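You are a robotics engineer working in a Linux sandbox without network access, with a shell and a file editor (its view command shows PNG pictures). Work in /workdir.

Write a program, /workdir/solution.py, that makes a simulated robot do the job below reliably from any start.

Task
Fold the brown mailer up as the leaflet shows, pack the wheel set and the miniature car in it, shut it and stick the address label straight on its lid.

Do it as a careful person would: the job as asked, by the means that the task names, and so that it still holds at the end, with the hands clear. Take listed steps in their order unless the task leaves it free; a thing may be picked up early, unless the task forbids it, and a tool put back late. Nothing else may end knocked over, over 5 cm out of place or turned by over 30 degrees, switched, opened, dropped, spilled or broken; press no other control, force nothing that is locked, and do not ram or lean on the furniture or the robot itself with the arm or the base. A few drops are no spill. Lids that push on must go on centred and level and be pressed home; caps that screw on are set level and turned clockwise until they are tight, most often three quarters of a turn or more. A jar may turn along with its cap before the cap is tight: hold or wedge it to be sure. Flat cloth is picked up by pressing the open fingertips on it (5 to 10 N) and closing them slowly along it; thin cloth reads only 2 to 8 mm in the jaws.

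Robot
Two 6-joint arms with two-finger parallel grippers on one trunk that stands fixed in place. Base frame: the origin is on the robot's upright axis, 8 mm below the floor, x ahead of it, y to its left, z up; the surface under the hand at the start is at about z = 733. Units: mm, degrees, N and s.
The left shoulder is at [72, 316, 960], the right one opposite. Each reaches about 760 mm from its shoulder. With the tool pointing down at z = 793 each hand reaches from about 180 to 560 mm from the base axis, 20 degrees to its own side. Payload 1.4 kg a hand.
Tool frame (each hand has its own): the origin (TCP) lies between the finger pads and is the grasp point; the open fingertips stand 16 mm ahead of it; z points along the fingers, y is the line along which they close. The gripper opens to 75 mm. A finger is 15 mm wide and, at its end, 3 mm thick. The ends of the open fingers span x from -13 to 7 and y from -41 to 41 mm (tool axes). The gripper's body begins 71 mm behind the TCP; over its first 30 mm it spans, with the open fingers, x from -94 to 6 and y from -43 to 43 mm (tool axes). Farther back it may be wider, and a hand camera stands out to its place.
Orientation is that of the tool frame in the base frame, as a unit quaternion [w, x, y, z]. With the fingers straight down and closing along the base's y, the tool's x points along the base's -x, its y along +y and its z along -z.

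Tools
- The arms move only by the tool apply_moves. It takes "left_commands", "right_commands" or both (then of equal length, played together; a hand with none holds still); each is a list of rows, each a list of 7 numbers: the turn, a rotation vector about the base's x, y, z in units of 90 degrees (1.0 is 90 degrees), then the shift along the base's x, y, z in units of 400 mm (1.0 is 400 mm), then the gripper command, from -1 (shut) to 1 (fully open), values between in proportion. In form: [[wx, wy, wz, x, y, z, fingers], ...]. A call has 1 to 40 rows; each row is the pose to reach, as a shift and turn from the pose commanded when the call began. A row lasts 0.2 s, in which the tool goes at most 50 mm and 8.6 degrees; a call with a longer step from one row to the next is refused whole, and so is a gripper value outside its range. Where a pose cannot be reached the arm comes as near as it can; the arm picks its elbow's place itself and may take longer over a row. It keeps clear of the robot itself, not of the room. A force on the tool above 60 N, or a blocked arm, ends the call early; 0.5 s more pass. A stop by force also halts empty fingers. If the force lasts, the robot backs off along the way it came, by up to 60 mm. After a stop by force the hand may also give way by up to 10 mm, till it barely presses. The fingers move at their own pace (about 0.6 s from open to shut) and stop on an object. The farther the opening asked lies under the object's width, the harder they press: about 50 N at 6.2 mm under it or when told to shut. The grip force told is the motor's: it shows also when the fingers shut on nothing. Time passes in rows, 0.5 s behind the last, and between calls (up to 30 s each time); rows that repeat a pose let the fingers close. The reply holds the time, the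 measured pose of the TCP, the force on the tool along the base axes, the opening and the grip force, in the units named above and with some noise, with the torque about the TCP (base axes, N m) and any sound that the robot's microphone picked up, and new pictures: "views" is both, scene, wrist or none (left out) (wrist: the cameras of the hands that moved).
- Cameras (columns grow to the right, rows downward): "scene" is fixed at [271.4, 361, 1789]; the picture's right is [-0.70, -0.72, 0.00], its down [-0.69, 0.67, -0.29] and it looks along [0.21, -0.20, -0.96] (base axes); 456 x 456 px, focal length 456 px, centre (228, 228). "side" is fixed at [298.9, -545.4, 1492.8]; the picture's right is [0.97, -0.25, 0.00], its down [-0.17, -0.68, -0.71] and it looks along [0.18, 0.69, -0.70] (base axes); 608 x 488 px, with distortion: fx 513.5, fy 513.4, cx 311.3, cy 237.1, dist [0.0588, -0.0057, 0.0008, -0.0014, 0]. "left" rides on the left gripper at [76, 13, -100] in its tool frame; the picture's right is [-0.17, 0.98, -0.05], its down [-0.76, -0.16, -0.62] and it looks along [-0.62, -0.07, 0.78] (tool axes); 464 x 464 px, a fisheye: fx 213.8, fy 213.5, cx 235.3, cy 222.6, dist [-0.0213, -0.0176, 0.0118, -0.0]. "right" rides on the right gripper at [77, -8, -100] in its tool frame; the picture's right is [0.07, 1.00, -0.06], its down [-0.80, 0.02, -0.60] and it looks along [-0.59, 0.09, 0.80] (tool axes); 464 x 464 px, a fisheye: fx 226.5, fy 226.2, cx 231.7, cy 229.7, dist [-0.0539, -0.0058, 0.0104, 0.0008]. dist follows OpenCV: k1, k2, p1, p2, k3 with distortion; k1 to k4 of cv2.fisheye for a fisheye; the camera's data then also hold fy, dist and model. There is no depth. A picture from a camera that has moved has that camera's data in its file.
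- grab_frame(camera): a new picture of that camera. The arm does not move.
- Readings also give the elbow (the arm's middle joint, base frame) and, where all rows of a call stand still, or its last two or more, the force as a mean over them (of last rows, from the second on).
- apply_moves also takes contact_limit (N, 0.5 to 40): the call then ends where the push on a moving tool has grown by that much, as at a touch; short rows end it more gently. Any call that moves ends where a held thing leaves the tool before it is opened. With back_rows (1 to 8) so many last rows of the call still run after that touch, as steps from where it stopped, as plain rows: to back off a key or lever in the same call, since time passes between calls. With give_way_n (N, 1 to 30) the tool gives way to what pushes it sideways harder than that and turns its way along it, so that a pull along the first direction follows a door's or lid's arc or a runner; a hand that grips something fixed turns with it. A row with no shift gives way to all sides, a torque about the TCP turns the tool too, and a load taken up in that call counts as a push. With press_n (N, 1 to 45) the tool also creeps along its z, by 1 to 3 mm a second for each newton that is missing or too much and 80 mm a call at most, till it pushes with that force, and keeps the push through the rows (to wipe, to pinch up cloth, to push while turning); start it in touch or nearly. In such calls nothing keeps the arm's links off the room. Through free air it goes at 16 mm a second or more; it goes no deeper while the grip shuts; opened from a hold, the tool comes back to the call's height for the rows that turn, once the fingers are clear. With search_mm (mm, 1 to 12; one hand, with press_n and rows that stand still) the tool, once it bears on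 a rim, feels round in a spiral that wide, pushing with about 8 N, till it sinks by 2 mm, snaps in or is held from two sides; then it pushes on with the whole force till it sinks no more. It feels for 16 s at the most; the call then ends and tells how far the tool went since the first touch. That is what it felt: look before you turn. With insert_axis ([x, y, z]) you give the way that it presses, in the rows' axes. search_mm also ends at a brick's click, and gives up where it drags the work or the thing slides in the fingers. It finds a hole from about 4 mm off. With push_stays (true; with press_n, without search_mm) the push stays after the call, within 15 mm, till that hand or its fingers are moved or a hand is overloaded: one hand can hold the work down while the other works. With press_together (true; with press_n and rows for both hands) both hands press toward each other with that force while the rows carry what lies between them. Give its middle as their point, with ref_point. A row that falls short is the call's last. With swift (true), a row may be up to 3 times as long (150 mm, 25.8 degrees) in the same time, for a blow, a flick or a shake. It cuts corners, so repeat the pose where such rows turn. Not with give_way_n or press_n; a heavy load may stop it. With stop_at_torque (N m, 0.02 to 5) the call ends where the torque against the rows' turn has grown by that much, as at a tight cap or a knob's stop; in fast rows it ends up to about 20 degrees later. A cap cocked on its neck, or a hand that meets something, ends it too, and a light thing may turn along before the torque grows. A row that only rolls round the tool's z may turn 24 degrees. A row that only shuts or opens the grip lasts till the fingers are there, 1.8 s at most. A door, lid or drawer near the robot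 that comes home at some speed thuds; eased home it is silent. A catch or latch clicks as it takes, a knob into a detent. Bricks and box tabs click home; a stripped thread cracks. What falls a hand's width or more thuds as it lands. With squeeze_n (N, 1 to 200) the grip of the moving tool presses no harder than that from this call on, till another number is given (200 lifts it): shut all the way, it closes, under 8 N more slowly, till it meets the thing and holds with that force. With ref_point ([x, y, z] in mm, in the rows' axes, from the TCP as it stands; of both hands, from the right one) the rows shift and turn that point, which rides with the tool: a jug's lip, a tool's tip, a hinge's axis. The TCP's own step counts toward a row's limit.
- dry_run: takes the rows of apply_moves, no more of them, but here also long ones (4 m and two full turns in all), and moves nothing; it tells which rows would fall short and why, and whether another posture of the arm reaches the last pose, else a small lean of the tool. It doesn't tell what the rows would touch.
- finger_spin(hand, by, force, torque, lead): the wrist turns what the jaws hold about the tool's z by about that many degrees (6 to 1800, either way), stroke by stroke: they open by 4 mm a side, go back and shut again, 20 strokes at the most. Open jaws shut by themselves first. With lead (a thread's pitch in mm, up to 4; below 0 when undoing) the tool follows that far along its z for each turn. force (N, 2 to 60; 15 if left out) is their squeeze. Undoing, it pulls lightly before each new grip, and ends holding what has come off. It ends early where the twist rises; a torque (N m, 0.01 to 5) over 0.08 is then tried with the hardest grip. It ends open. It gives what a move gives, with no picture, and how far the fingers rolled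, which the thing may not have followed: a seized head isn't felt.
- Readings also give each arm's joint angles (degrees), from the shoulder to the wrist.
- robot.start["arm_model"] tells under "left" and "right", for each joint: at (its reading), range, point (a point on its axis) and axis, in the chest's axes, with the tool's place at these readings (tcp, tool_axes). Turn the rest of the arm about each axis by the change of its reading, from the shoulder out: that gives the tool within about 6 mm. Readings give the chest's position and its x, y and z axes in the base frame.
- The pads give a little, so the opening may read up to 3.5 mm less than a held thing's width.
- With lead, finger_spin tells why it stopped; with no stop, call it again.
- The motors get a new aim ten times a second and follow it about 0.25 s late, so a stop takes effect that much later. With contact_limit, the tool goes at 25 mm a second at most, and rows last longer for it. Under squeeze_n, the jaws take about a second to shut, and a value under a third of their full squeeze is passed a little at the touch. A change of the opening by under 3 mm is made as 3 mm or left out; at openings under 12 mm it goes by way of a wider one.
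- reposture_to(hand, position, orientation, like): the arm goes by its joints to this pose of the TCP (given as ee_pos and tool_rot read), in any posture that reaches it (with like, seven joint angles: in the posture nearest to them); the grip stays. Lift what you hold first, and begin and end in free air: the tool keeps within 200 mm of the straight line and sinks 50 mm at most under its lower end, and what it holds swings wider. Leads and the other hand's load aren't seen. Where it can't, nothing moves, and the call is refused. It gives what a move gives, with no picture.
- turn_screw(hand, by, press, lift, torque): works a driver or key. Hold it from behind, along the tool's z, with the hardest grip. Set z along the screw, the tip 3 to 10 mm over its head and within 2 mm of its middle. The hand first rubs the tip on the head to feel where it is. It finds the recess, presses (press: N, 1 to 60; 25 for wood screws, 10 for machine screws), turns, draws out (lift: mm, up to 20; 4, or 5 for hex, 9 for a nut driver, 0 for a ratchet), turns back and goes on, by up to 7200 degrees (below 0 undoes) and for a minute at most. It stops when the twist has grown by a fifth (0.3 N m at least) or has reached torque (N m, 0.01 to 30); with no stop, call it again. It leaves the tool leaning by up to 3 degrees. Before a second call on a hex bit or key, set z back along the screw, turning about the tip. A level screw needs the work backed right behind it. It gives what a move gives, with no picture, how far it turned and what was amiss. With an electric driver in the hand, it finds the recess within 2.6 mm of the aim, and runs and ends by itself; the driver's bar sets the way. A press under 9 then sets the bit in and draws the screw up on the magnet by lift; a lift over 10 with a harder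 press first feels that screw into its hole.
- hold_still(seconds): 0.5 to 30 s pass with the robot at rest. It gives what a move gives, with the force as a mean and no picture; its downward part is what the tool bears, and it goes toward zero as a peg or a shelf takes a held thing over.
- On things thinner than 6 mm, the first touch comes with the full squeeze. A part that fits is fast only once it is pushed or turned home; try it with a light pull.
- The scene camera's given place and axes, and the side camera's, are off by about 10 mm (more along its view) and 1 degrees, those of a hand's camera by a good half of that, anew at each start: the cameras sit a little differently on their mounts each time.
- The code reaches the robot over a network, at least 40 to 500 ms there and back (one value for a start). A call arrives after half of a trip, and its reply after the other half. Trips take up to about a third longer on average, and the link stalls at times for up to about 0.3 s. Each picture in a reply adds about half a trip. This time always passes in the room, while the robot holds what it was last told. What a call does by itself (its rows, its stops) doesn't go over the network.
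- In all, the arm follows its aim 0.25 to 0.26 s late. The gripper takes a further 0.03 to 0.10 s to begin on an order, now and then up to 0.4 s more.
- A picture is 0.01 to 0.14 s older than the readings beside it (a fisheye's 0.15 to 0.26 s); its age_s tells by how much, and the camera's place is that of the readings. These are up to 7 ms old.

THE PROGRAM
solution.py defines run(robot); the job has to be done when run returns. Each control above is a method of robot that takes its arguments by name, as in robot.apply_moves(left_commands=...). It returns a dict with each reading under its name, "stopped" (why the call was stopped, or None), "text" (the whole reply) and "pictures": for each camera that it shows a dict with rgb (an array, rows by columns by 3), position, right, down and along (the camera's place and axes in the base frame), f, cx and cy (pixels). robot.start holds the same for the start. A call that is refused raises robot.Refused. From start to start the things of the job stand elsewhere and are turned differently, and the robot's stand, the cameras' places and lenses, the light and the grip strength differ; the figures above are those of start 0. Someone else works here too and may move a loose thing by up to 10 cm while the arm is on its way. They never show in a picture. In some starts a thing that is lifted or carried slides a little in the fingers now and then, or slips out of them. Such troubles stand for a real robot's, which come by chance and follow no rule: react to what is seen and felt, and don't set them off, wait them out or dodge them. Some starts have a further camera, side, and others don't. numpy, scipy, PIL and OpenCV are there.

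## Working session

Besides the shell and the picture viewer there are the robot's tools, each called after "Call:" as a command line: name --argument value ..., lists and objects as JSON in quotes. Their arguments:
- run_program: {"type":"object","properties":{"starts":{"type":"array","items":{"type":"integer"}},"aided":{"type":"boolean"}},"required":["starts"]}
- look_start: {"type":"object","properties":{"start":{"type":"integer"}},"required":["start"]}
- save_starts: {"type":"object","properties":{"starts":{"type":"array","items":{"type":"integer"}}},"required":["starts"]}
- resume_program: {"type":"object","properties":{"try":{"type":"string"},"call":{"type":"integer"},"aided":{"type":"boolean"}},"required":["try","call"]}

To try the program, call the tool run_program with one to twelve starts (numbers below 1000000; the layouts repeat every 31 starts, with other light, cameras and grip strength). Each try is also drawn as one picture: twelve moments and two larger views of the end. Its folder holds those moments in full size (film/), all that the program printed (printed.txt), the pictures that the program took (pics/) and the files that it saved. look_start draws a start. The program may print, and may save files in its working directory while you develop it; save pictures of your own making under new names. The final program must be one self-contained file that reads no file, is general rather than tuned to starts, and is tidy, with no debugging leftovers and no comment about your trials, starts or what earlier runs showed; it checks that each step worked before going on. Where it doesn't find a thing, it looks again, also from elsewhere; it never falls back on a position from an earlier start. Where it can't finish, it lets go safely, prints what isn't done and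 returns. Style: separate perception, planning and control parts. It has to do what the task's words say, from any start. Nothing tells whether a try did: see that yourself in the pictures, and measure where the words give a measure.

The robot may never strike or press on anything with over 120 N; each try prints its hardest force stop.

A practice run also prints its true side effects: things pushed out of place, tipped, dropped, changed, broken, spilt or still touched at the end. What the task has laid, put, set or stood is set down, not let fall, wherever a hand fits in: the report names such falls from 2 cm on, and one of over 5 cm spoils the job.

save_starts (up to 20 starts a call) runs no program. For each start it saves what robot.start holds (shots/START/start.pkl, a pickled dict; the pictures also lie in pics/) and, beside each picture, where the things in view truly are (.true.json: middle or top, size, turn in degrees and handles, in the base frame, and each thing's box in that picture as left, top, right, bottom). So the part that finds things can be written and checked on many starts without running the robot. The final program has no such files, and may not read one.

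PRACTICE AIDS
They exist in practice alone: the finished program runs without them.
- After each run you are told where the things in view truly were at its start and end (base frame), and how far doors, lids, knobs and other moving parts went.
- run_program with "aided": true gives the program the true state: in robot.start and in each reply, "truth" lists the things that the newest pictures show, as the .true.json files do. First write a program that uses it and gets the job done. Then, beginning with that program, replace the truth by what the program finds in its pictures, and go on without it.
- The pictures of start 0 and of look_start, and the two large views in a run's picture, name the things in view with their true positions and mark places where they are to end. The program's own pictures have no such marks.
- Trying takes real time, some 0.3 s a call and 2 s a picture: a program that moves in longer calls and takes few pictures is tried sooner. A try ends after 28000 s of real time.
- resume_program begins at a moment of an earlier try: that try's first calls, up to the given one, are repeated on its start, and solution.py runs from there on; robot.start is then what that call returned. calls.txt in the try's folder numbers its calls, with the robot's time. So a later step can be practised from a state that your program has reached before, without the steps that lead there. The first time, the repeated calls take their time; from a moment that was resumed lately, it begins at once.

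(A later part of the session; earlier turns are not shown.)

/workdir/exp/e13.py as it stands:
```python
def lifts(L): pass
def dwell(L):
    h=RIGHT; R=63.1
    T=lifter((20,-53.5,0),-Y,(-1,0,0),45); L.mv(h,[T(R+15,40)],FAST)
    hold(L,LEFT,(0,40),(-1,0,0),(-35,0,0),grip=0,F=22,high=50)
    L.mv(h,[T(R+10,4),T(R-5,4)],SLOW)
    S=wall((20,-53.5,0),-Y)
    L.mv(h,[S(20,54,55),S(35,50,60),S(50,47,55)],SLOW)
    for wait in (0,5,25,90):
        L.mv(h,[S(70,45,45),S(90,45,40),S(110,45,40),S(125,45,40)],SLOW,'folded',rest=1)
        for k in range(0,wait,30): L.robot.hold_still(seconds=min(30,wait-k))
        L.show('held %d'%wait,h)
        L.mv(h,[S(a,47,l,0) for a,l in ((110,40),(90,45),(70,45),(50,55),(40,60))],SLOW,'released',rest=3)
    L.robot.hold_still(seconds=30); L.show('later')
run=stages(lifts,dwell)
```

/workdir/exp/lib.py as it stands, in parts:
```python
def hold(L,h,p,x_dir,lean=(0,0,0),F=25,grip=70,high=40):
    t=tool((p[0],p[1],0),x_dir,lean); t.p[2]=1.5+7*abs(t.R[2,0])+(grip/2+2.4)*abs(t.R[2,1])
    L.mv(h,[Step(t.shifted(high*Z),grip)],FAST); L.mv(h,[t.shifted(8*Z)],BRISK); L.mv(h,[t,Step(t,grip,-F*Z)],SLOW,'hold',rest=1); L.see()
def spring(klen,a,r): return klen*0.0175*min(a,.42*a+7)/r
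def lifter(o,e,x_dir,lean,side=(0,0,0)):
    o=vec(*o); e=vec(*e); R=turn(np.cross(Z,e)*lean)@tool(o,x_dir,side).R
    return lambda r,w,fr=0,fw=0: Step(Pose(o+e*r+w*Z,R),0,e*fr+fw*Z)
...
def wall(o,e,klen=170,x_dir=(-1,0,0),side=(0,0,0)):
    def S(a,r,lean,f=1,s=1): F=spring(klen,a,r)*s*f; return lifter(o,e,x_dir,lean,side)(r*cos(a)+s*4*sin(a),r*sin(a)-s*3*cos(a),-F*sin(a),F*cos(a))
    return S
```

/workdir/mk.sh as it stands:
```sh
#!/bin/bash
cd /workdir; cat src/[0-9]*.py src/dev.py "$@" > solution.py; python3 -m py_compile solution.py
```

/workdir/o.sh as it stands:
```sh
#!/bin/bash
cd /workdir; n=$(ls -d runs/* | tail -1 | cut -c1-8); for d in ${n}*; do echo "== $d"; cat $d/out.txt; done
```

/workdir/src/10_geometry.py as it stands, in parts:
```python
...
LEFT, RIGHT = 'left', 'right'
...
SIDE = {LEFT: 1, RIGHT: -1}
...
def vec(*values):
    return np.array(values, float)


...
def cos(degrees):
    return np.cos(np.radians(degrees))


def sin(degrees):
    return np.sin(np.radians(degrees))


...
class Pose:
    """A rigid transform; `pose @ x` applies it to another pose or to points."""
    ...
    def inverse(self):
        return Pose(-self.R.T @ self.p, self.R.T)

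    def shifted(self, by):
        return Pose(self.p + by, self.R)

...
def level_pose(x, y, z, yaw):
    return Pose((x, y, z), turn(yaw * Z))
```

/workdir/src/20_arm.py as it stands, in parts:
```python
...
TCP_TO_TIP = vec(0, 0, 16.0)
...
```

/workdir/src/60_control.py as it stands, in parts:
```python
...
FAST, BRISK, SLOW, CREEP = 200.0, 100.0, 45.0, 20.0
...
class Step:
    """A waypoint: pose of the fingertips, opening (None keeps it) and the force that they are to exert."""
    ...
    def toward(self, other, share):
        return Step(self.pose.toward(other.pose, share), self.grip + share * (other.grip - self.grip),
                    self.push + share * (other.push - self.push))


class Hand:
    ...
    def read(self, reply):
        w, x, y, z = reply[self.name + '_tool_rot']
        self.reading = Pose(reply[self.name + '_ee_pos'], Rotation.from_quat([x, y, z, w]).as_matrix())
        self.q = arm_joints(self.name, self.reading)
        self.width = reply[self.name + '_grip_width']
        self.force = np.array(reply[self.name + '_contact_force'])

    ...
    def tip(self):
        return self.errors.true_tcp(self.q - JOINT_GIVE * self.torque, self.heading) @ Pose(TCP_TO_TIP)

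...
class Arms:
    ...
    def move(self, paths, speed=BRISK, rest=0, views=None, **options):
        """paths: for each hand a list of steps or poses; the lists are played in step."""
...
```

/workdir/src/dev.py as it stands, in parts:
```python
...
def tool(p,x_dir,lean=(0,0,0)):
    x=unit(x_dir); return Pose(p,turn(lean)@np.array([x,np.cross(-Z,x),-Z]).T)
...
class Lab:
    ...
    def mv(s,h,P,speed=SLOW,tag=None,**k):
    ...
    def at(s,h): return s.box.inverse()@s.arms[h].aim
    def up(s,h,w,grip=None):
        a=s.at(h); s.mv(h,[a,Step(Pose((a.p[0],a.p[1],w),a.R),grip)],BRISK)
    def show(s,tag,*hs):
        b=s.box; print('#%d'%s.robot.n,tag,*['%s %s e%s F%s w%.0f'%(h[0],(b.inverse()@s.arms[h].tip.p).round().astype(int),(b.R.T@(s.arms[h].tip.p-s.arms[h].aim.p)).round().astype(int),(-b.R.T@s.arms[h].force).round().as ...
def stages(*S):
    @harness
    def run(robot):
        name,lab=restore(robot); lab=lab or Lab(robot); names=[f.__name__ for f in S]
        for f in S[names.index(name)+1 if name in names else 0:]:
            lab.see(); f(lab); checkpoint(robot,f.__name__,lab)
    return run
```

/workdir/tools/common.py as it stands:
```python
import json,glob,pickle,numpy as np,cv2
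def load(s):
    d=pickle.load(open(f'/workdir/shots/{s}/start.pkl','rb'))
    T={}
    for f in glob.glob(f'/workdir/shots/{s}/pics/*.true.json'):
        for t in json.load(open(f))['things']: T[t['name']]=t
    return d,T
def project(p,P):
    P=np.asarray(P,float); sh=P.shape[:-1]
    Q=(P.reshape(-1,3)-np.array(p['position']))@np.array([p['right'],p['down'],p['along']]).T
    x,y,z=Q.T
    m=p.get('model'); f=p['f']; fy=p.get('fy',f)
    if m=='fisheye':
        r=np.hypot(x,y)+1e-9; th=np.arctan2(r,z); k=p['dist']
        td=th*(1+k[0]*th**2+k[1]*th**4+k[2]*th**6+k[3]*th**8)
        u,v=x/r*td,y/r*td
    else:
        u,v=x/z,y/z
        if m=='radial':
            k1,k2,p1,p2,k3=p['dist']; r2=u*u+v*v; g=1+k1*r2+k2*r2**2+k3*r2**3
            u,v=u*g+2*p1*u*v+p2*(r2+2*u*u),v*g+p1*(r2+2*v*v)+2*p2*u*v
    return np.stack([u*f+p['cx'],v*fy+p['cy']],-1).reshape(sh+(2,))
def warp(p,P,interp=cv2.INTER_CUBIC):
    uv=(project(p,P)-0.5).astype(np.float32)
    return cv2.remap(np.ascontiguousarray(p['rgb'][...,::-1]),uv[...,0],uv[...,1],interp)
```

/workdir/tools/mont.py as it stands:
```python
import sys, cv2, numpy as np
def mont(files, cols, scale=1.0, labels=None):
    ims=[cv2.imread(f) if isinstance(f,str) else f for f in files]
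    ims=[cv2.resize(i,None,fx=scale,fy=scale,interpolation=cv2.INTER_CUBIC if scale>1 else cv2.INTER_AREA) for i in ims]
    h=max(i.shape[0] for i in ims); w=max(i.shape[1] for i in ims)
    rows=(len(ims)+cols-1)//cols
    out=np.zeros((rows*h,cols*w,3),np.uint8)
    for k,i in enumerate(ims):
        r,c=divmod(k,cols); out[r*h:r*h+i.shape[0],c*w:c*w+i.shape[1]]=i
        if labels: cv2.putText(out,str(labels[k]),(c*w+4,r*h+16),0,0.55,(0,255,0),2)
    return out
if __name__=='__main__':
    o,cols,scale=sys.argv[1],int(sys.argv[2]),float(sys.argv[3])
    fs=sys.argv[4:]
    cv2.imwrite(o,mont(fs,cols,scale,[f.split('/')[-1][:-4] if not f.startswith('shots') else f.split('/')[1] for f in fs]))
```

```bash
cd /workdir && ./o.sh
```

```text
== runs/022_start8
resumed lifts 021_start8 0.40
#25 hold l [-2 41  2] e[-2  1 -1] F[  0  -1 -24] w0 box [394, -3, 719] -1 t0 F=16
#28 folded r [ 21 -32  37] e[ 1 -1 -2] F[ 1  3 -2] w0 box [394, -3, 719] -1 t0 F=124
#28 held 0 r [ 21 -32  37] e[ 1 -1 -2] F[ 1  3 -2] w0 box [394, -3, 719] -1 t0 F=124
#29 released r [ 19 -91  28] e[-1  1  0] F[ 0 -1  0] w0 box [394, -3, 719] -1 t0 F=63
#30 folded r [ 21 -30  38] e[1 1 0] F[ 0  3 -2] w0 box [394, -3, 719] -1 t0 F=125
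#31 held 5 r [ 21 -30  38] e[1 1 0] F[ 0  3 -2] w0 box [394, -3, 719] -1 t0 F=125
#32 released r [ 19 -93  29] e[-1 -1  1] F[ 1 -1 -1] w0 box [394, -3, 719] -1 t0 F=73
#33 folded r [ 19 -29  40] e[-1  2  1] F[ 1  2 -2] w0 box [394, -3, 719] -1 t0 F=126
#34 held 25 r [ 19 -29  40] e[-1  2  1] F[ 1  2 -2] w0 box [394, -3, 719] -1 t0 F=126
#35 released r [ 20 -93  27] e[ 0 -1 -1] F[ 1 -1 -1] w0 box [394, -3, 719] -1 t0 F=74
#36 folded r [ 20 -28  39] e[0 3 1] F[ 0  3 -3] w0 box [394, -3, 719] -1 t0 F=126
#39 held 90 r [ 20 -28  39] e[0 3 1] F[ 0  3 -3] w0 box [394, -3, 719] -1 t0 F=126
#40 released r [ 17 -93  28] e[-3 -1  0] F[ 2  0 -1] w0 box [394, -3, 719] -1 t0 F=74
#41 later box [394, -3, 719] -1 t0 F=74
== checkpoint dwell call 41 t=242
```

```bash
cd /workdir
cat > exp/e14.py <<'EOF'
def down(p,camera,lean=(0,0)): return tool(p,(camera[0],camera[1],0),np.cross(Z,(lean[0],lean[1],0)))
def front(L): pass
def back(L):
    T=lifter((0,53.5,0),Y,(-1,0,0),45); S=wall((0,53.5,0),Y)
    L.up(LEFT,45); L.mv(LEFT,[T(240,45)],FAST)
    L.mv(LEFT,[T(235,4),T(213,4)],SLOW)
    L.mv(LEFT,[S(*x) for x in ((10,205,60),(22,190,68),(35,165,65),(48,135,52),(58,100,38),(68,60,25,.5),(85,45,15,.5),(100,45,15))],SLOW,'100')
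    L.mv(LEFT,[S(115,45,20),S(130,45,20),S(148,45,20)],SLOW,'148',rest=1)
    L.mv(LEFT,[S(160,45,20)],SLOW,'160',rest=25)
    L.mv(LEFT,[S(a,45,l,0) for a,l in ((150,20),(130,25),(110,30),(90,40),(70,55),(55,60))],SLOW,'released',rest=3)
    S=wall((20,-53.5,0),-Y)
    L.mv(RIGHT,[S(a,47,l,0) for a,l in ((150,45),(130,45),(110,45),(90,45),(70,45))],SLOW,'released',rest=3)
def turn_a(L):
    L.mv(None,{RIGHT:[down((0,-260,130),(-1,-.5))],LEFT:[down((0,190,100),(-1,0),(0,20))]},FAST)
    h=LEFT; t=down((-30,-53.5,30),(-1,0),(-8,0))
    L.mv(h,[down((-60,170,250),(-1,0),(-15,10)),down((-60,-20,250),(-1,0),(-20,15))],FAST)
    L.mv(h,[Step(t.shifted(55*Z),45)],FAST); L.mv(h,[t,Step(t,0)],BRISK,'pinch',rest=3)
    b0=L.box; goal=level_pose(420,0,L.z,-90)
    L.arms.move({h:[b0.toward(goal,f)@t for f in np.linspace(0,1,9)[1:]]},BRISK,rest=1); L.box=goal; L.show('turned',h)
    L.mv(h,[Step(t,35)],rest=2); L.mv(h,[t.shifted(60*Z)],BRISK,'off'); L.robot.grab_frame(camera='side')
def ear(L,h,e):
    g=-SIDE[h]; P=vec(85*g,55*e,20)
    def S(a,r=38,f=1,w=0):
        n=vec(g*sin(a),e*cos(a),0); lean=(g*np.interp(a,[0,90,150],[40,25,10]),-np.interp(a,[0,60,150],[0,25,35])) if e>0 else (g*15,-20)
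        return Step(down(P+r*vec(g*cos(a),-e*sin(a),0)+n*(1.5+7*abs(n[1])+2.4*abs(n[0]))+w*Z,(0,-1),lean),0,-n*f*spring(57,max(a,0),r))
    L.mv(h,[S(0,100,w=60),S(-50,70,w=60)],FAST); L.mv(h,[S(-50,50)],BRISK)
    L.mv(h,[S(a) for a in range(-45,91,15)],SLOW,'ear 90')
    L.mv(h,[S(a) for a in range(105,151,15)],SLOW,'ear 150',rest=25)
    L.mv(h,[S(a,f=0) for a in range(135,59,-15)]+[S(60,80,0)],SLOW,'off')
def ears_l(L):
    L.mv(LEFT,[down((-150,-70,100),(0,-1),(-15,-15))],FAST)
    L.mv(RIGHT,[down((190,-30,100),(0,-1),(30,-10))],FAST)
    hold(L,RIGHT,(70,-10),(0,-1,0),np.cross(Z,(35,-20,0)),grip=0,F=22,high=40)
    ear(L,LEFT,-1); ear(L,LEFT,1); L.robot.grab_frame(camera='side')
run=stages(front,back,turn_a,ears_l)
EOF
./mk.sh exp/lib.py exp/e14.py
```

```text
(no output)
```

Call:
resume_program --try "021_start8" --call 30 --aided true

```text
start 8: the program ran to its end; ended at 166 s after 32 calls; force stops 0; side effects: swap box is still touched; picture: runs/023_start8/film.png
truly, at the start (base frame, mm): brown mailer middle [442.0, -12.0, 719.0], turned -100.0 degrees; wheel set middle [705.0, 207.0, 727.0], turned -59.0 degrees; brown mailer inside top [446.0, -13.0, 721.0], turned -100.0 degrees; miniature car middle [430.0, 376.0, 728.0], turned 141.0 degrees; address label middle [439.0, -373.0, 793.0], turned -86.0 degrees; brown mailer left front ear middle [378.0, 109.0, 719.0], turned to -0.0 degrees (shut 90.0, open 0.0); brown mailer right front ear middle [341.0, -105.0, 719.0], turned to -0.0 degrees (shut 90.0, open 0.0); brown mailer left inner wall middle [474.0, 174.0, 719.0], turned to 0.0 degrees (shut 90.0, open 0.0); brown mailer left wall top middle [469.0, 140.0, 719.0], turned to 0.0 degrees (shut 90.0, open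 0.0); brown mailer left outer wall middle [463.0, 106.0, 719.0], turned to -0.0 degrees (shut 90.0, open 0.0); brown mailer right wall top middle [416.0, -165.0, 719.0], turned to 0.0 degrees (shut 90.0, open 0.0); brown mailer right outer wall middle [422.0, -131.0, 719.0], turned to -0.0 degrees (shut 90.0, open 0.0); brown mailer right inner wall middle [410.0, -199.0, 719.0], turned to 0.0 degrees (shut 90.0, open 0.0); brown mailer front wall middle [359.0, 2.0, 719.0], turned to 0.0 degrees (shut 90.0, open 0.0); brown mailer right back ear middle [506.0, -134.0, 719.0], turned to 0.0 degrees (shut 90.0, open 0.0); brown mailer left back ear middle [543.0, 80.0, 719.0], turned to 0.0 degrees (shut 90.0, open 0.0)
truly, at the end (base frame, mm): brown mailer middle [430.0, 0.0, 719.0], turned -91.0 degrees; wheel set middle [705.0, 207.0, 727.0], turned -59.0 degrees; brown mailer inside top [434.0, 0.0, 721.0], turned -91.0 degrees; miniature car middle [430.0, 376.0, 728.0], turned 141.0 degrees; address label middle [439.0, -373.0, 793.0], turned -86.0 degrees; brown mailer left front ear middle [378.0, 110.0, 750.0], turned to 0.7 degrees (shut 90.0, open 0.0); brown mailer left wall top middle [432.0, 155.0, 720.0], turned to 1.2 degrees (shut 90.0, open 0.0); brown mailer right outer wall middle [428.0, -120.0, 720.0], turned to 0.5 degrees (shut 90.0, open 0.0); brown mailer left outer wall middle [432.0, 120.0, 720.0], turned to 0.1 degrees (shut 90.0, open 0.0); brown mailer right front ear middle [368.0, -106.0, 750.0], turned to -16.9 degrees (shut 90.0, open 0.0); brown mailer left inner wall middle [433.0, 189.0, 720.0], turned to 0.1 degrees (shut 90.0, open 0.0); brown mailer right wall top middle [428.0, -154.0, 720.0], turned to 0.1 degrees (shut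 90.0, open 0.0); brown mailer front wall middle [376.0, 1.0, 751.0], turned to 89.4 degrees (shut 90.0, open 0.0); brown mailer right back ear middle [512.0, -109.0, 722.0], turned to 0.0 degrees (shut 90.0, open 0.0); brown mailer right inner wall middle [427.0, -189.0, 721.0], turned to -0.0 degrees (shut 90.0, open 0.0); brown mailer left back ear middle [515.0, 108.0, 722.0], turned to -0.2 degrees (shut 90.0, open 0.0)
truly, parts that move: brown mailer left front ear turns from 90 (shut) to 0 (open) degrees: -0 at the start, -33.3 to 16.5 on the way, 0.7 at the end; brown mailer right front ear turns from 90 (shut) to 0 (open) degrees: -0 at the start, -33.3 to -0 on the way, -16.9 at the end; brown mailer left inner wall turns from 90 (shut) to 0 (open) degrees: 0 at the start, 0 to 0.1 on the way, 0.1 at the end; brown mailer left wall top turns from 90 (shut) to 0 (open) degrees: 0 at the start, 0 to 1.2 on the way, 1.2 at the end; brown mailer left outer wall turns from 90 (shut) to 0 (open) degrees: -0 at the start, -0.9 to 0.1 on the way, 0.1 at the end; brown mailer right wall top turns from 90 (shut) to 0 (open) degrees: 0 at the start, 0 to 0.2 on the way, 0.1 at the end; brown mailer right outer wall turns from 90 (shut) to 0 (open) degrees: -0 at the start, -0 to 0.5 on the way, 0.5 at the end; brown mailer right inner wall turns from 90 (shut) to 0 (open) degrees: 0 at the start, 0 to 0 on the way, -0 at the end
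```

```bash
cd /workdir && ./o.sh; d=$(ls -d runs/* | tail -1); python3 tools/mont.py v/a.png 3 1 $d/pics/*side.png
```

```text
== runs/023_start8
resumed front 021_start8 0.20
#34 100 l [ 1 44 53] e[ 1 -6  8] F[ 2 -4 -3] w0 box [394, -3, 719] -1 t0 B=21 F=149 lid=136 flap=22 lfe=-32 lW=-2 rfe=-32 rW=-2
#35 148 l [ 1 41 44] e[ 1 23 17] F[  1  -9 -13] w0 box [394, -3, 719] -1 t0 B=18 F=149 lid=143 flap=8 lfe=-32 lW=-18 rfe=-32 rW=-18
#36 160 l [ 1 36 33] e[ 1 24 15] F[  0  -9 -13] w0 box [394, -3, 719] -1 t0 B=20 F=150 lid=151 flap=-20 lfe=-33 lW=-49 rfe=-33 rW=-49
#37 released l [ 2 79 42] e[ 2 -3  7] F[ 0  0 -2] w0 box [394, -3, 719] -1 t0 B=4 F=150 lid=132 flap=-3 lfe=-33 lW=-24 rfe=-33 rW=-24
#38 released r [ 20 -74  43] e[0 0 0] F[-1  0  0] w0 box [394, -3, 722] -1 t2 B=7 F=89 lid=132 flap=-3 lfe=-16 lW=-24 rfe=-16 rW=-24
== checkpoint back call 38 t=100
#42 pinch l [-29 -53  31] e[1 0 1] F[ 0  0 -2] w2 box [394, -3, 720] -1 t0 B=6 F=90 lid=89 lfe=-16 rfe=-16
#43 turned l [-28 -50  31] e[2 4 1] F[-1 -1 -1] w2 box [426, 1, 720] -88 t0 B=5 F=89 lid=86 lfe=-16 rfe=-16
#45 off l [-32 -54  88] e[-2  0 -2] F[-2 -2  1] w35 box [426, 1, 719] -88 t0 B=5 F=89 lid=86 flap=-3 lfe=-16 rfe=-16
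== checkpoint turn_a call 45 t=117
#51 hold r [ 72 -14   5] e[ 2 -4  0] F[ -1   1 -24] w0 box [426, 1, 719] -88 t0 B=5 F=89 lfe=-16 rfe=-16
#54 ear 90 l [-120  -53   21] e[-31 -36   1] F[ 12   9 -17] w0 box [426, 1, 720] -88 t0 B=5 F=101 lfe=14 rfe=-17
#55 ear 150 l [-121  -51   20] e[-64 -23   0] F[ 15   4 -17] w0 box [426, 1, 720] -88 t0 B=5 F=101 lfe=15 rfe=-17
#56 off l [-122  -51   22] e[  9 -62   2] F[  0  15 -11] w0 box [426, 1, 720] -88 t0 B=5 F=101 lfe=16 rfe=-17
#59 ear 90 l [-83  16  21] e[ 6 -1  1] F[-1  0  0] w0 box [430, 0, 719] -91 t0 F=89 lT=1 rfe=-17
#60 ear 150 l [-48  41  31] e[ 9 12 11] F[ 1  0 -1] w0 box [430, 0, 719] -91 t0 B=5 F=89 lid=85 lW=-24 rfe=-17
#61 off l [-131  -11   19] e[ 0  0 -1] F[-1 -1  2] w0 box [430, 0, 719] -91 t0 F=89 lT=1 rfe=-17
== checkpoint ears_l call 61 t=166
```

```bash
cd /workdir && cat >> exp/lib.py <<'EOF'
def down(p,camera,lean=(0,0)): return tool(p,(camera[0],camera[1],0),np.cross(Z,(lean[0],lean[1],0)))
EOF
cat > exp/e15.py <<'EOF'
def cage(L): pass
def photo(L):
    out=[]
    L.mv(LEFT,[down((-30,110,110),(-1,0))],FAST)
    L.mv(RIGHT,[Step(down((-30,-90,60),(0,-1),(0,-25)),75)],FAST)
    for cam,g in (((-1,0),0),((0,1),0),((0,1),75)):
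        L.mv(LEFT,[Step(down((-30,110,110),cam),g)],FAST,rest=4)
        p=L.robot.grab_frame(camera='right')['pictures']['right']; H=L.arms[RIGHT]
        T=H.reading@Pose(TCP_TO_TIP)@H.tip.inverse()@L.arms[LEFT].tip
        out.append((p,T.p,T.R))
    pickle.dump(out,open('photo.pkl','wb'))
run=stages(cage,photo)
EOF
./mk.sh exp/lib.py exp/e15.py
```

```text
(no output)
```

Call:
resume_program --try "012_start8" --call 6 --aided true

```text
start 8: the program ran to its end; ended at 32 s after 8 calls; force stops 0; side effects: none; picture: runs/024_start8/film.png
truly, at the start (base frame, mm): brown mailer middle [442.0, -12.0, 719.0], turned -100.0 degrees; wheel set middle [705.0, 207.0, 727.0], turned -59.0 degrees; brown mailer inside top [446.0, -13.0, 721.0], turned -100.0 degrees; miniature car middle [430.0, 376.0, 728.0], turned 141.0 degrees; address label middle [439.0, -373.0, 793.0], turned -86.0 degrees; brown mailer left front ear middle [378.0, 109.0, 719.0], turned to -0.0 degrees (shut 90.0, open 0.0); brown mailer right front ear middle [341.0, -105.0, 719.0], turned to -0.0 degrees (shut 90.0, open 0.0); brown mailer left inner wall middle [474.0, 174.0, 719.0], turned to 0.0 degrees (shut 90.0, open 0.0); brown mailer left wall top middle [469.0, 140.0, 719.0], turned to 0.0 degrees (shut 90.0, open 0.0); brown mailer left outer wall middle [463.0, 106.0, 719.0], turned to -0.0 degrees (shut 90.0, open 0.0); brown mailer right wall top middle [416.0, -165.0, 719.0], turned to 0.0 degrees (shut 90.0, open 0.0); brown mailer right outer wall middle [422.0, -131.0, 719.0], turned to -0.0 degrees (shut 90.0, open 0.0); brown mailer right inner wall middle [410.0, -199.0, 719.0], turned to 0.0 degrees (shut 90.0, open 0.0); brown mailer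 front wall middle [359.0, 2.0, 719.0], turned to 0.0 degrees (shut 90.0, open 0.0); brown mailer right back ear middle [506.0, -134.0, 719.0], turned to 0.0 degrees (shut 90.0, open 0.0); brown mailer left back ear middle [543.0, 80.0, 719.0], turned to 0.0 degrees (shut 90.0, open 0.0)
truly, at the end (base frame, mm): brown mailer middle [394.0, -4.0, 720.0], turned -1.0 degrees; wheel set middle [705.0, 207.0, 727.0], turned -59.0 degrees; brown mailer inside top [394.0, 0.0, 721.0], turned -1.0 degrees; miniature car middle [430.0, 376.0, 728.0], turned 141.0 degrees; address label middle [439.0, -373.0, 793.0], turned -86.0 degrees; brown mailer front wall middle [393.0, -88.0, 720.0], turned to 0.0 degrees (shut 90.0, open 0.0); brown mailer left front ear middle [284.0, -85.0, 720.0], turned to 0.0 degrees (shut 90.0, open 0.0); brown mailer back wall middle [396.0, 81.0, 720.0], turned to -0.0 degrees (shut 90.0, open 0.0); brown mailer lid middle [397.0, 165.0, 720.0], turned to 0.0 degrees (shut 90.0, open 0.0); brown mailer left back ear middle [287.0, 82.0, 719.0], turned to -0.2 degrees (shut 90.0, open 0.0); brown mailer left outer wall middle [274.0, -2.0, 719.0], turned to -0.4 degrees (shut 90.0, open 0.0); brown mailer left lid wing middle [297.0, 167.0, 720.0], turned to 0.0 degrees (shut 90.0, open 0.0); brown mailer right front ear middle [501.0, -89.0, 720.0], turned to -0.0 degrees (shut 90.0, open 0.0); brown mailer left wall top middle [240.0, -1.0, 719.0], turned to -0.0 degrees (shut 90.0, open 0.0); brown mailer right back ear middle [504.0, 78.0, 720.0], turned to 0.0 degrees (shut 90.0, open 0.0); brown mailer tuck flap middle [399.0, 244.0, 720.0], turned to 0.0 degrees (shut 90.0, open 0.0)
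truly, parts that move: brown mailer left front ear turns from 90 (shut) to 0 (open) degrees: -0 at the start, -0 to -0 on the way, 0 at the end; brown mailer right front ear turns from 90 (shut) to 0 (open) degrees: -0 at the start, -0 to -0 on the way, -0 at the end; brown mailer left inner wall turns from 90 (shut) to 0 (open) degrees: 0 at the start, 0 to 0 on the way, 0 at the end; brown mailer left wall top turns from 90 (shut) to 0 (open) degrees: 0 at the start, 0 to 0 on the way, -0 at the end; brown mailer left outer wall turns from 90 (shut) to 0 (open) degrees: -0 at the start, -0.4 to -0 on the way, -0.4 at the end; brown mailer right wall top turns from 90 (shut) to 0 (open) degrees: 0 at the start, 0 to 0.2 on the way, 0.2 at the end; brown mailer right outer wall turns from 90 (shut) to 0 (open) degrees: -0 at the start, -0 to -0 on the way, -0 at the end; brown mailer right inner wall turns from 90 (shut) to 0 (open) degrees: 0 at the start, 0 to 0 on the way, 0 at the end
```

```bash
cd /workdir && ./o.sh; cat > /tmp/ph.py <<'EOF'
import sys; sys.path.insert(0,'/workdir/tools')
from common import *; from mont import mont
d=sorted(glob.glob('/workdir/runs/*'))[-1]; ims=[]
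for k,(p,t,R) in enumerate(pickle.load(open(d+'/photo.pkl','rb'))):
    a,z=np.meshgrid(np.arange(-110,110,.5),np.arange(-200,20,.5))
    P=np.dstack([a,0*a,z]) if k==0 else np.dstack([np.clip(z/2,-44,0),a,z])
    im=warp(p,P@R.T+t); im=(255*(im/255.)**.5).astype(np.uint8)
    for g in range(-100,101,20):
        for h in range(-200,1,20): cv2.circle(im,(2*(g+110),2*(h+200)),1+(g==0 or h==0),(0,0,255),-1)
    ims.append(im)
cv2.imwrite('/workdir/v/a.png',mont(ims,3))
EOF
python3 /tmp/ph.py
```

```text
== runs/024_start8
resumed cage 012_start8 0.10
== checkpoint photo call 13 t=32
```

View /workdir/v/a.png

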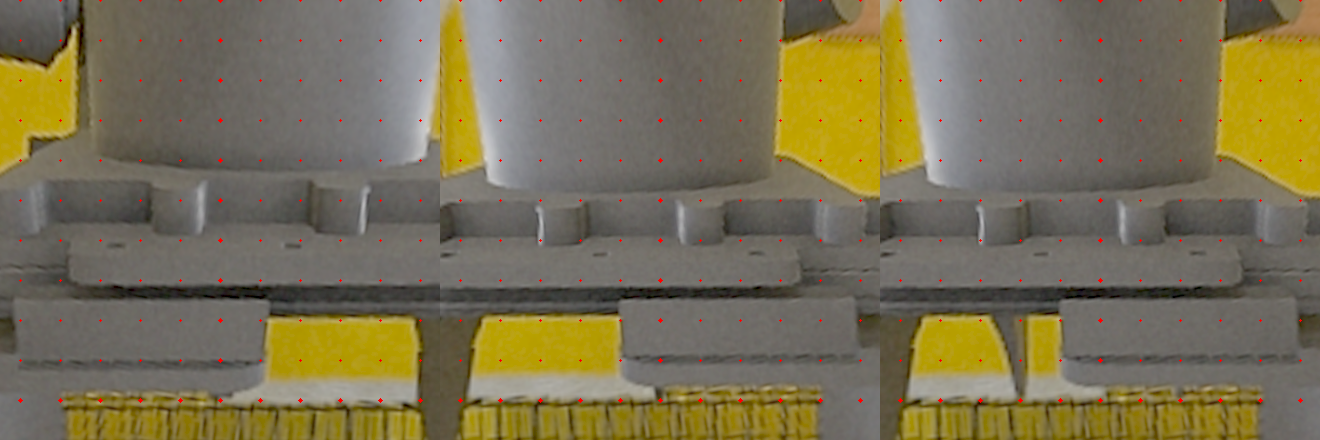

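```bash
cd /workdir && sed -i 's/down((-30,-90,60),(0,-1),(0,-25)),75/down((20,-25,150),(-1,0),(0,-50)),75/' exp/e15.py && ./mk.sh exp/lib.py exp/e15.py
```

```text
(no output)
```

Call:
resume_program --try "012_start8" --call 6 --aided true

```text
start 8: the program ran to its end; ended at 32 s after 8 calls; force stops 0; side effects: none; picture: runs/025_start8/film.png
truly, at the start (base frame, mm): brown mailer middle [442.0, -12.0, 719.0], turned -100.0 degrees; wheel set middle [705.0, 207.0, 727.0], turned -59.0 degrees; brown mailer inside top [446.0, -13.0, 721.0], turned -100.0 degrees; miniature car middle [430.0, 376.0, 728.0], turned 141.0 degrees; address label middle [439.0, -373.0, 793.0], turned -86.0 degrees; brown mailer left front ear middle [378.0, 109.0, 719.0], turned to -0.0 degrees (shut 90.0, open 0.0); brown mailer right front ear middle [341.0, -105.0, 719.0], turned to -0.0 degrees (shut 90.0, open 0.0); brown mailer left inner wall middle [474.0, 174.0, 719.0], turned to 0.0 degrees (shut 90.0, open 0.0); brown mailer left wall top middle [469.0, 140.0, 719.0], turned to 0.0 degrees (shut 90.0, open 0.0); brown mailer left outer wall middle [463.0, 106.0, 719.0], turned to -0.0 degrees (shut 90.0, open 0.0); brown mailer right wall top middle [416.0, -165.0, 719.0], turned to 0.0 degrees (shut 90.0, open 0.0); brown mailer right outer wall middle [422.0, -131.0, 719.0], turned to -0.0 degrees (shut 90.0, open 0.0); brown mailer right inner wall middle [410.0, -199.0, 719.0], turned to 0.0 degrees (shut 90.0, open 0.0); brown mailer front wall middle [359.0, 2.0, 719.0], turned to 0.0 degrees (shut 90.0, open 0.0); brown mailer right back ear middle [506.0, -134.0, 719.0], turned to 0.0 degrees (shut 90.0, open 0.0); brown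 mailer left back ear middle [543.0, 80.0, 719.0], turned to 0.0 degrees (shut 90.0, open 0.0)
truly, at the end (base frame, mm): brown mailer middle [394.0, -4.0, 720.0], turned -1.0 degrees; wheel set middle [705.0, 207.0, 727.0], turned -59.0 degrees; brown mailer inside top [394.0, 0.0, 721.0], turned -1.0 degrees; miniature car middle [430.0, 376.0, 728.0], turned 141.0 degrees; address label middle [439.0, -373.0, 793.0], turned -86.0 degrees; brown mailer back wall middle [396.0, 81.0, 720.0], turned to -0.0 degrees (shut 90.0, open 0.0); brown mailer lid middle [397.0, 165.0, 720.0], turned to 0.0 degrees (shut 90.0, open 0.0); brown mailer left back ear middle [287.0, 82.0, 719.0], turned to -0.2 degrees (shut 90.0, open 0.0); brown mailer left lid wing middle [297.0, 167.0, 720.0], turned to 0.0 degrees (shut 90.0, open 0.0); brown mailer front wall middle [393.0, -88.0, 720.0], turned to 0.0 degrees (shut 90.0, open 0.0); brown mailer left outer wall middle [274.0, -2.0, 719.0], turned to -0.4 degrees (shut 90.0, open 0.0); brown mailer right front ear middle [501.0, -89.0, 720.0], turned to -0.0 degrees (shut 90.0, open 0.0); brown mailer right back ear middle [504.0, 78.0, 720.0], turned to 0.0 degrees (shut 90.0, open 0.0); brown mailer tuck flap middle [399.0, 244.0, 720.0], turned to 0.0 degrees (shut 90.0, open 0.0); brown mailer right outer wall middle [514.0, -6.0, 720.0], turned to -0.0 degrees (shut 90.0, open 0.0); brown mailer right lid wing middle [498.0, 163.0, 720.0], turned to 0.0 degrees (shut 90.0, open 0.0)
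truly, parts that move: brown mailer left front ear turns from 90 (shut) to 0 (open) degrees: -0 at the start, -0 to -0 on the way, -0 at the end; brown mailer right front ear turns from 90 (shut) to 0 (open) degrees: -0 at the start, -0 to -0 on the way, -0 at the end; brown mailer left inner wall turns from 90 (shut) to 0 (open) degrees: 0 at the start, 0 to 0 on the way, 0 at the end; brown mailer left wall top turns from 90 (shut) to 0 (open) degrees: 0 at the start, 0 to 0 on the way, -0 at the end; brown mailer left outer wall turns from 90 (shut) to 0 (open) degrees: -0 at the start, -0.4 to -0 on the way, -0.4 at the end; brown mailer right wall top turns from 90 (shut) to 0 (open) degrees: 0 at the start, 0 to 0.2 on the way, 0.2 at the end; brown mailer right outer wall turns from 90 (shut) to 0 (open) degrees: -0 at the start, -0 to -0 on the way, -0 at the end; brown mailer right inner wall turns from 90 (shut) to 0 (open) degrees: 0 at the start, 0 to 0 on the way, 0 at the end
```

```bash
cd /workdir && ./o.sh; python3 /tmp/ph.py
```

```text
== runs/025_start8
resumed cage 012_start8 0.10
== checkpoint photo call 13 t=32
```

View /workdir/v/a.png

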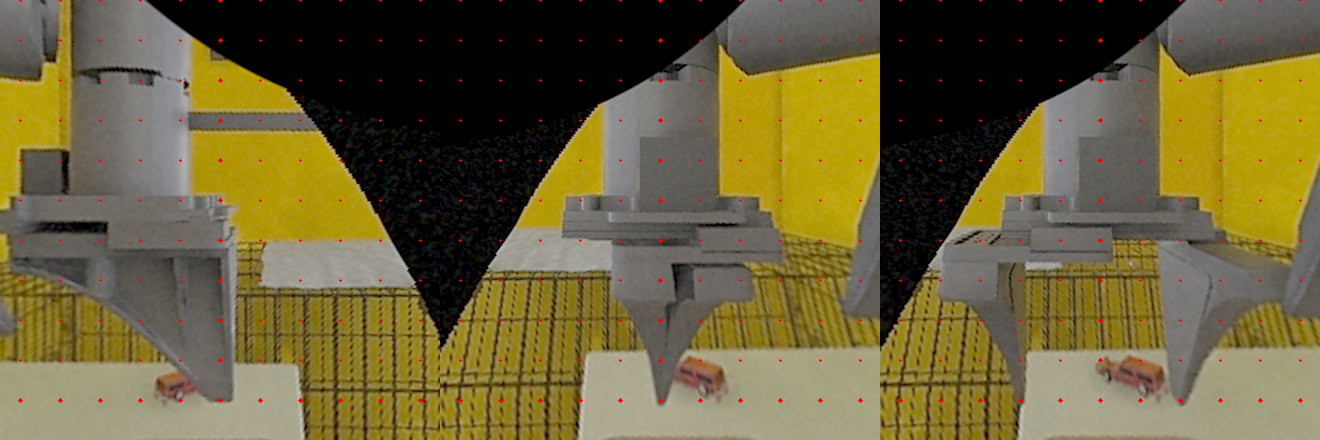

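```bash
cd /workdir
python3 - <<'EOF'
import re
s=open('/workdir/exp/e14.py').read()
s=s[s.index('def front'):]
s=s.replace("""((10,205,60),(22,190,68),(35,165,65),(48,135,52),(58,100,38),(68,60,25,.5),(85,45,15,.5),(100,45,15))],SLOW,'100')""",
"""((10,205,60),(22,195,72),(35,175,80),(48,140,80),(60,105,72),(72,85,60),(90,82,45),(115,82,30))],SLOW,'115',rest=10)
    L.mv(LEFT,[S(*x,0) for x in ((100,84,40),(80,84,55),(58,84,65),(50,50,62))],BRISK,'hop')
    L.mv(LEFT,[S(70,45,55),S(85,45,45),S(100,45,35)],SLOW,'100')""")
s=s.replace("lean=(g*np.interp(a,[0,90,150],[40,25,10]),-np.interp(a,[0,60,150],[0,25,35])) if e>0 else (g*15,-20)",
"lean=(g*np.interp(a,[0,60,150],[30,25,10]),np.interp(a,[0,90,150],[5,-20,-30])) if e>0 else (g*15,np.interp(a,[0,90,150],[-30,-10,5]))")
s=s.replace("n*(1.5+7*abs(n[1])+2.4*abs(n[0]))+w*Z,(0,-1),lean)","n*(1.5+7*abs(n[0])+2.4*abs(n[1]))+w*Z,(-g,-.27),lean)").replace("55*e,20)","55*e,18)")
open('/workdir/exp/e14.py','w').write(s)
EOF
./mk.sh exp/lib.py exp/e14.py
```

```text
(no output)
```

Call:
resume_program --try "021_start8" --call 30 --aided true

```text
start 8: the program ran to its end; ended at 177 s after 35 calls; force stops 0; side effects: swap box is still touched; picture: runs/026_start8/film.png
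truly, at the start (base frame, mm): brown mailer middle [442.0, -12.0, 719.0], turned -100.0 degrees; wheel set middle [705.0, 207.0, 727.0], turned -59.0 degrees; brown mailer inside top [446.0, -13.0, 721.0], turned -100.0 degrees; miniature car middle [430.0, 376.0, 728.0], turned 141.0 degrees; address label middle [439.0, -373.0, 793.0], turned -86.0 degrees; brown mailer left front ear middle [378.0, 109.0, 719.0], turned to -0.0 degrees (shut 90.0, open 0.0); brown mailer right front ear middle [341.0, -105.0, 719.0], turned to -0.0 degrees (shut 90.0, open 0.0); brown mailer left inner wall middle [474.0, 174.0, 719.0], turned to 0.0 degrees (shut 90.0, open 0.0); brown mailer left wall top middle [469.0, 140.0, 719.0], turned to 0.0 degrees (shut 90.0, open 0.0); brown mailer left outer wall middle [463.0, 106.0, 719.0], turned to -0.0 degrees (shut 90.0, open 0.0); brown mailer right wall top middle [416.0, -165.0, 719.0], turned to 0.0 degrees (shut 90.0, open 0.0); brown mailer right outer wall middle [422.0, -131.0, 719.0], turned to -0.0 degrees (shut 90.0, open 0.0); brown mailer right inner wall middle [410.0, -199.0, 719.0], turned to 0.0 degrees (shut 90.0, open 0.0); brown mailer front wall middle [359.0, 2.0, 719.0], turned to 0.0 degrees (shut 90.0, open 0.0); brown mailer right back ear middle [506.0, -134.0, 719.0], turned to 0.0 degrees (shut 90.0, open 0.0); brown mailer left back ear middle [543.0, 80.0, 719.0], turned to 0.0 degrees (shut 90.0, open 0.0)
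truly, at the end (base frame, mm): brown mailer middle [425.0, 0.0, 719.0], turned -89.0 degrees; wheel set middle [705.0, 207.0, 727.0], turned -59.0 degrees; brown mailer inside top [429.0, 0.0, 721.0], turned -89.0 degrees; miniature car middle [430.0, 376.0, 728.0], turned 141.0 degrees; address label middle [439.0, -373.0, 793.0], turned -86.0 degrees; brown mailer left wall top middle [423.0, 155.0, 720.0], turned to 1.0 degrees (shut 90.0, open 0.0); brown mailer left outer wall middle [424.0, 120.0, 720.0], turned to 0.1 degrees (shut 90.0, open 0.0); brown mailer left front ear middle [372.0, 108.0, 750.0], turned to 3.7 degrees (shut 90.0, open 0.0); brown mailer right outer wall middle [426.0, -120.0, 720.0], turned to 0.5 degrees (shut 90.0, open 0.0); brown mailer right front ear middle [364.0, -107.0, 750.0], turned to -19.7 degrees (shut 90.0, open 0.0); brown mailer left inner wall middle [423.0, 189.0, 720.0], turned to 0.0 degrees (shut 90.0, open 0.0); brown mailer right wall top middle [426.0, -155.0, 720.0], turned to 0.1 degrees (shut 90.0, open 0.0); brown mailer front wall middle [371.0, 0.0, 751.0], turned to 90.2 degrees (shut 90.0, open 0.0); brown mailer right back ear middle [509.0, -107.0, 722.0], turned to 0.4 degrees (shut 90.0, open 0.0); brown mailer left back ear middle [507.0, 110.0, 722.0], turned to -0.2 degrees (shut 90.0, open 0.0); brown mailer right inner wall middle [427.0, -189.0, 720.0], turned to -0.0 degrees (shut 90.0, open 0.0)
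truly, parts that move: brown mailer left front ear turns from 90 (shut) to 0 (open) degrees: -0 at the start, -38.7 to 24.4 on the way, 3.7 at the end; brown mailer right front ear turns from 90 (shut) to 0 (open) degrees: -0 at the start, -38.7 to -0 on the way, -19.7 at the end; brown mailer left inner wall turns from 90 (shut) to 0 (open) degrees: 0 at the start, 0 to 0 on the way, 0 at the end; brown mailer left wall top turns from 90 (shut) to 0 (open) degrees: 0 at the start, 0 to 1.9 on the way, 1 at the end; brown mailer left outer wall turns from 90 (shut) to 0 (open) degrees: -0 at the start, -2.6 to 0.1 on the way, 0.1 at the end; brown mailer right wall top turns from 90 (shut) to 0 (open) degrees: 0 at the start, 0 to 0.2 on the way, 0.1 at the end; brown mailer right outer wall turns from 90 (shut) to 0 (open) degrees: -0 at the start, -0 to 0.8 on the way, 0.5 at the end; brown mailer right inner wall turns from 90 (shut) to 0 (open) degrees: 0 at the start, 0 to 0 on the way, -0 at the end
```

```bash
cd /workdir && ./o.sh; d=$(ls -d runs/* | tail -1); python3 tools/mont.py v/a.png 3 1 $d/pics/*side.png
```

```text
== runs/026_start8
resumed front 021_start8 0.20
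#35 115 l [-1 19 78] e[-1 -3  2] F[ 1 -1 -1] w0 box [394, -3, 719] -1 t0 B=12 F=149 lid=133 flap=22 lfe=-32 rfe=-32
#36 hop l [ 2 82 49] e[ 2 -7 12] F[ 0  0 -2] w0 box [394, -3, 719] -1 t0 F=150 lid=128 flap=22 lfe=-34 rfe=-34
#37 100 l [ 1 57 47] e[1 7 2] F[ 1 -7 -4] w0 box [394, -3, 719] -1 t0 B=20 F=150 lid=137 flap=21 lfe=-35 lW=-4 rfe=-35 rW=-4
#38 148 l [ 1 55 40] e[ 1 38 13] F[  2 -11 -14] w0 box [394, -3, 719] -1 t0 B=17 F=150 lid=142 flap=11 lfe=-35 lW=-16 rfe=-35 rW=-16
#39 160 l [ 1 54 36] e[ 1 42 18] F[  1 -11 -17] w0 box [394, -3, 719] -1 t0 B=16 F=151 lid=146 flap=5 lfe=-38 lW=-26 rfe=-38 rW=-26
#40 released l [ 0 81 42] e[ 0 -2  7] F[ 1  0 -2] w0 box [394, -3, 719] -1 t0 B=3 F=151 lid=130 flap=14 lfe=-39 lW=-11 rfe=-39 rW=-11
#41 released r [ 20 -73  41] e[ 0  1 -2] F[-1  0  0] w0 box [394, -3, 721] -1 t2 B=5 F=90 lid=130 flap=14 lfe=-20 lW=-11 rfe=-20 rW=-11
== checkpoint back call 41 t=108
#45 pinch l [-29 -53  32] e[1 0 2] F[ 0 -1 -2] w2 box [394, -3, 720] -1 t0 B=5 F=90 lid=86 lfe=-20 rfe=-20
#46 turned l [-28 -52  32] e[2 1 2] F[-1  0 -1] w2 box [423, 1, 719] -88 t0 B=4 F=89 lid=82 lfe=-20 rfe=-20
#48 off l [-32 -54  89] e[-2 -1 -1] F[0 0 2] w35 box [423, 1, 719] -88 t0 B=4 F=89 lid=82 flap=14 lfe=-20 rfe=-20
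== checkpoint turn_a call 48 t=125
#54 hold r [ 71 -14   3] e[ 1 -4 -2] F[ -3   1 -27] w0 box [423, 1, 719] -88 t0 B=4 F=89 lfe=-20 rfe=-20
#57 ear 90 l [-109  -44    8] e[-16 -27 -10] F[ 7  7 -4] w0 box [423, 1, 720] -88 t0 B=4 F=96 lfe=24 rfe=-20
#58 ear 150 l [-83 -65  14] e[-28 -35  -4] F[ 9  4 -3] w0 box [423, 0, 721] -89 t1 B=4 F=101 lfe=22 lO=-3 lT=2 rfe=-20
#59 off l [-127  -36    8] e[  5 -46 -10] F[-1  7 -3] w0 box [424, 0, 719] -89 t0 F=97 lfe=20 lT=1 rfe=-20
#62 ear 90 l [-89  15  20] e[ 4 -2  2] F[ 0 -2  1] w0 box [425, 0, 719] -89 t0 F=90 lfe=4 lT=1 rfe=-20
#63 ear 150 l [-48  41  29] e[ 8 12 11] F[1 0 0] w0 box [425, 0, 719] -89 t0 B=4 F=90 lid=82 lfe=4 lW=-11 rfe=-20
#64 off l [-132  -11   17] e[ 0 -1 -1] F[ 0 -1  1] w0 box [425, 0, 719] -89 t0 F=90 lfe=4 lT=1 rfe=-20
== checkpoint ears_l call 64 t=177
```

```bash
cd /workdir && python3 - <<'EOF'
s=open('/workdir/exp/e14.py').read()
tail=s[s.index('def ear('):s.index('run=stages')]
open('/workdir/exp/e16.py','w').write('''
def lifts(L): pass
def back(L):
    u=-30; C=(-1,0)
    def G(a,grip,lean,r=42): return Step(down(vec(u,220.3+r*cos(a),r*sin(a))+vec(0,-cos(lean),sin(lean))*max(grip-3,0)/2,C,(0,lean)),grip)
    g=G(5,22,45,70); L.mv(LEFT,[Step(g.pose.shifted(40*Z),22)],FAST)
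    hold(L,RIGHT,(10,-20),(-1,0,0),(52,0,0),grip=0,F=35)
    L.mv(LEFT,[g,G(7,22,45),G(25,22,48),G(38,22,52)],SLOW,'under')
    L.mv(LEFT,[G(38,0,52)],SLOW,'pinch',rest=2)
    def P(b,lean,T=6,f=1):
        d=vec(0,cos(b),sin(b)); return Step(down(vec(u,53.5,0)+166*d+42*vec(0,sin(lean),cos(lean)),C,(0,lean)),0,T*d+f*spring(170,b,120)*np.cross(X,d))
    L.mv(LEFT,[P(b,np.interp(b,[0,40,130],[52,50,10])) for b in range(0,91,10)],BRISK,'90')
    L.mv(LEFT,[P(b,np.interp(b,[0,40,130],[52,50,10])) for b in range(100,141,10)],BRISK,'140',rest=25)
    L.robot.grab_frame(camera='side')
    L.mv(LEFT,[P(b,10,0,0) for b in range(130,79,-10)],BRISK,'back'); a=L.at(LEFT)
    L.mv(LEFT,[Step(a,50),a,a,a.shifted(60*Z)],BRISK,'released')
def front(L):
    h=RIGHT; R=63.1; L.up(h,50)
    T=lifter((45,-53.5,0),-Y,(-1,0,0),45); L.mv(h,[T(R+15,40)],FAST)
    L.mv(LEFT,[down((-50,0,265),(-1,0),(-10,0))],FAST)
    hold(L,LEFT,(-50,14),(-1,0,0),(0,-10,0),grip=0,F=25,high=50)
    L.mv(h,[T(R+10,4),T(R-5,4)],SLOW)
    S=wall((45,-53.5,0),-Y)
    L.mv(h,[S(20,54,55),S(35,50,60),S(50,47,55),S(70,45,45),S(90,45,40)],SLOW,'90')
    L.mv(h,[S(a,45,40) for a in (110,125,145)],SLOW,'145',rest=25)
    L.mv(h,[S(a,47,l,0) for a,l in ((130,45),(110,45),(90,45),(60,50))],SLOW,'released',rest=3)
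    L.mv(h,[down((0,-220,130),(-1,-.5))],FAST); L.up(LEFT,85)
def turn_a(L):
    h=LEFT; t=down((-30,-58,30),(-1,0),(-8,-8))
    L.mv(h,[Step(t.shifted(55*Z),45)],FAST); L.mv(h,[t,Step(t,0)],BRISK,'pinch',rest=3)
    b0=L.box; goal=level_pose(420,0,L.z,-90)
    L.arms.move({h:[b0.toward(goal,f)@t for f in np.linspace(0,1,9)[1:]]},BRISK,rest=1); L.box=goal; L.show('turned',h)
    L.mv(h,[Step(t,35)],rest=2); L.mv(h,[t.shifted(60*Z)],BRISK,'off'); L.robot.grab_frame(camera='side')
'''+tail+'run=stages(lifts,back,front,turn_a,ears_l)\n')
EOF
./mk.sh exp/lib.py exp/e16.py
```

```text
(no output)
```

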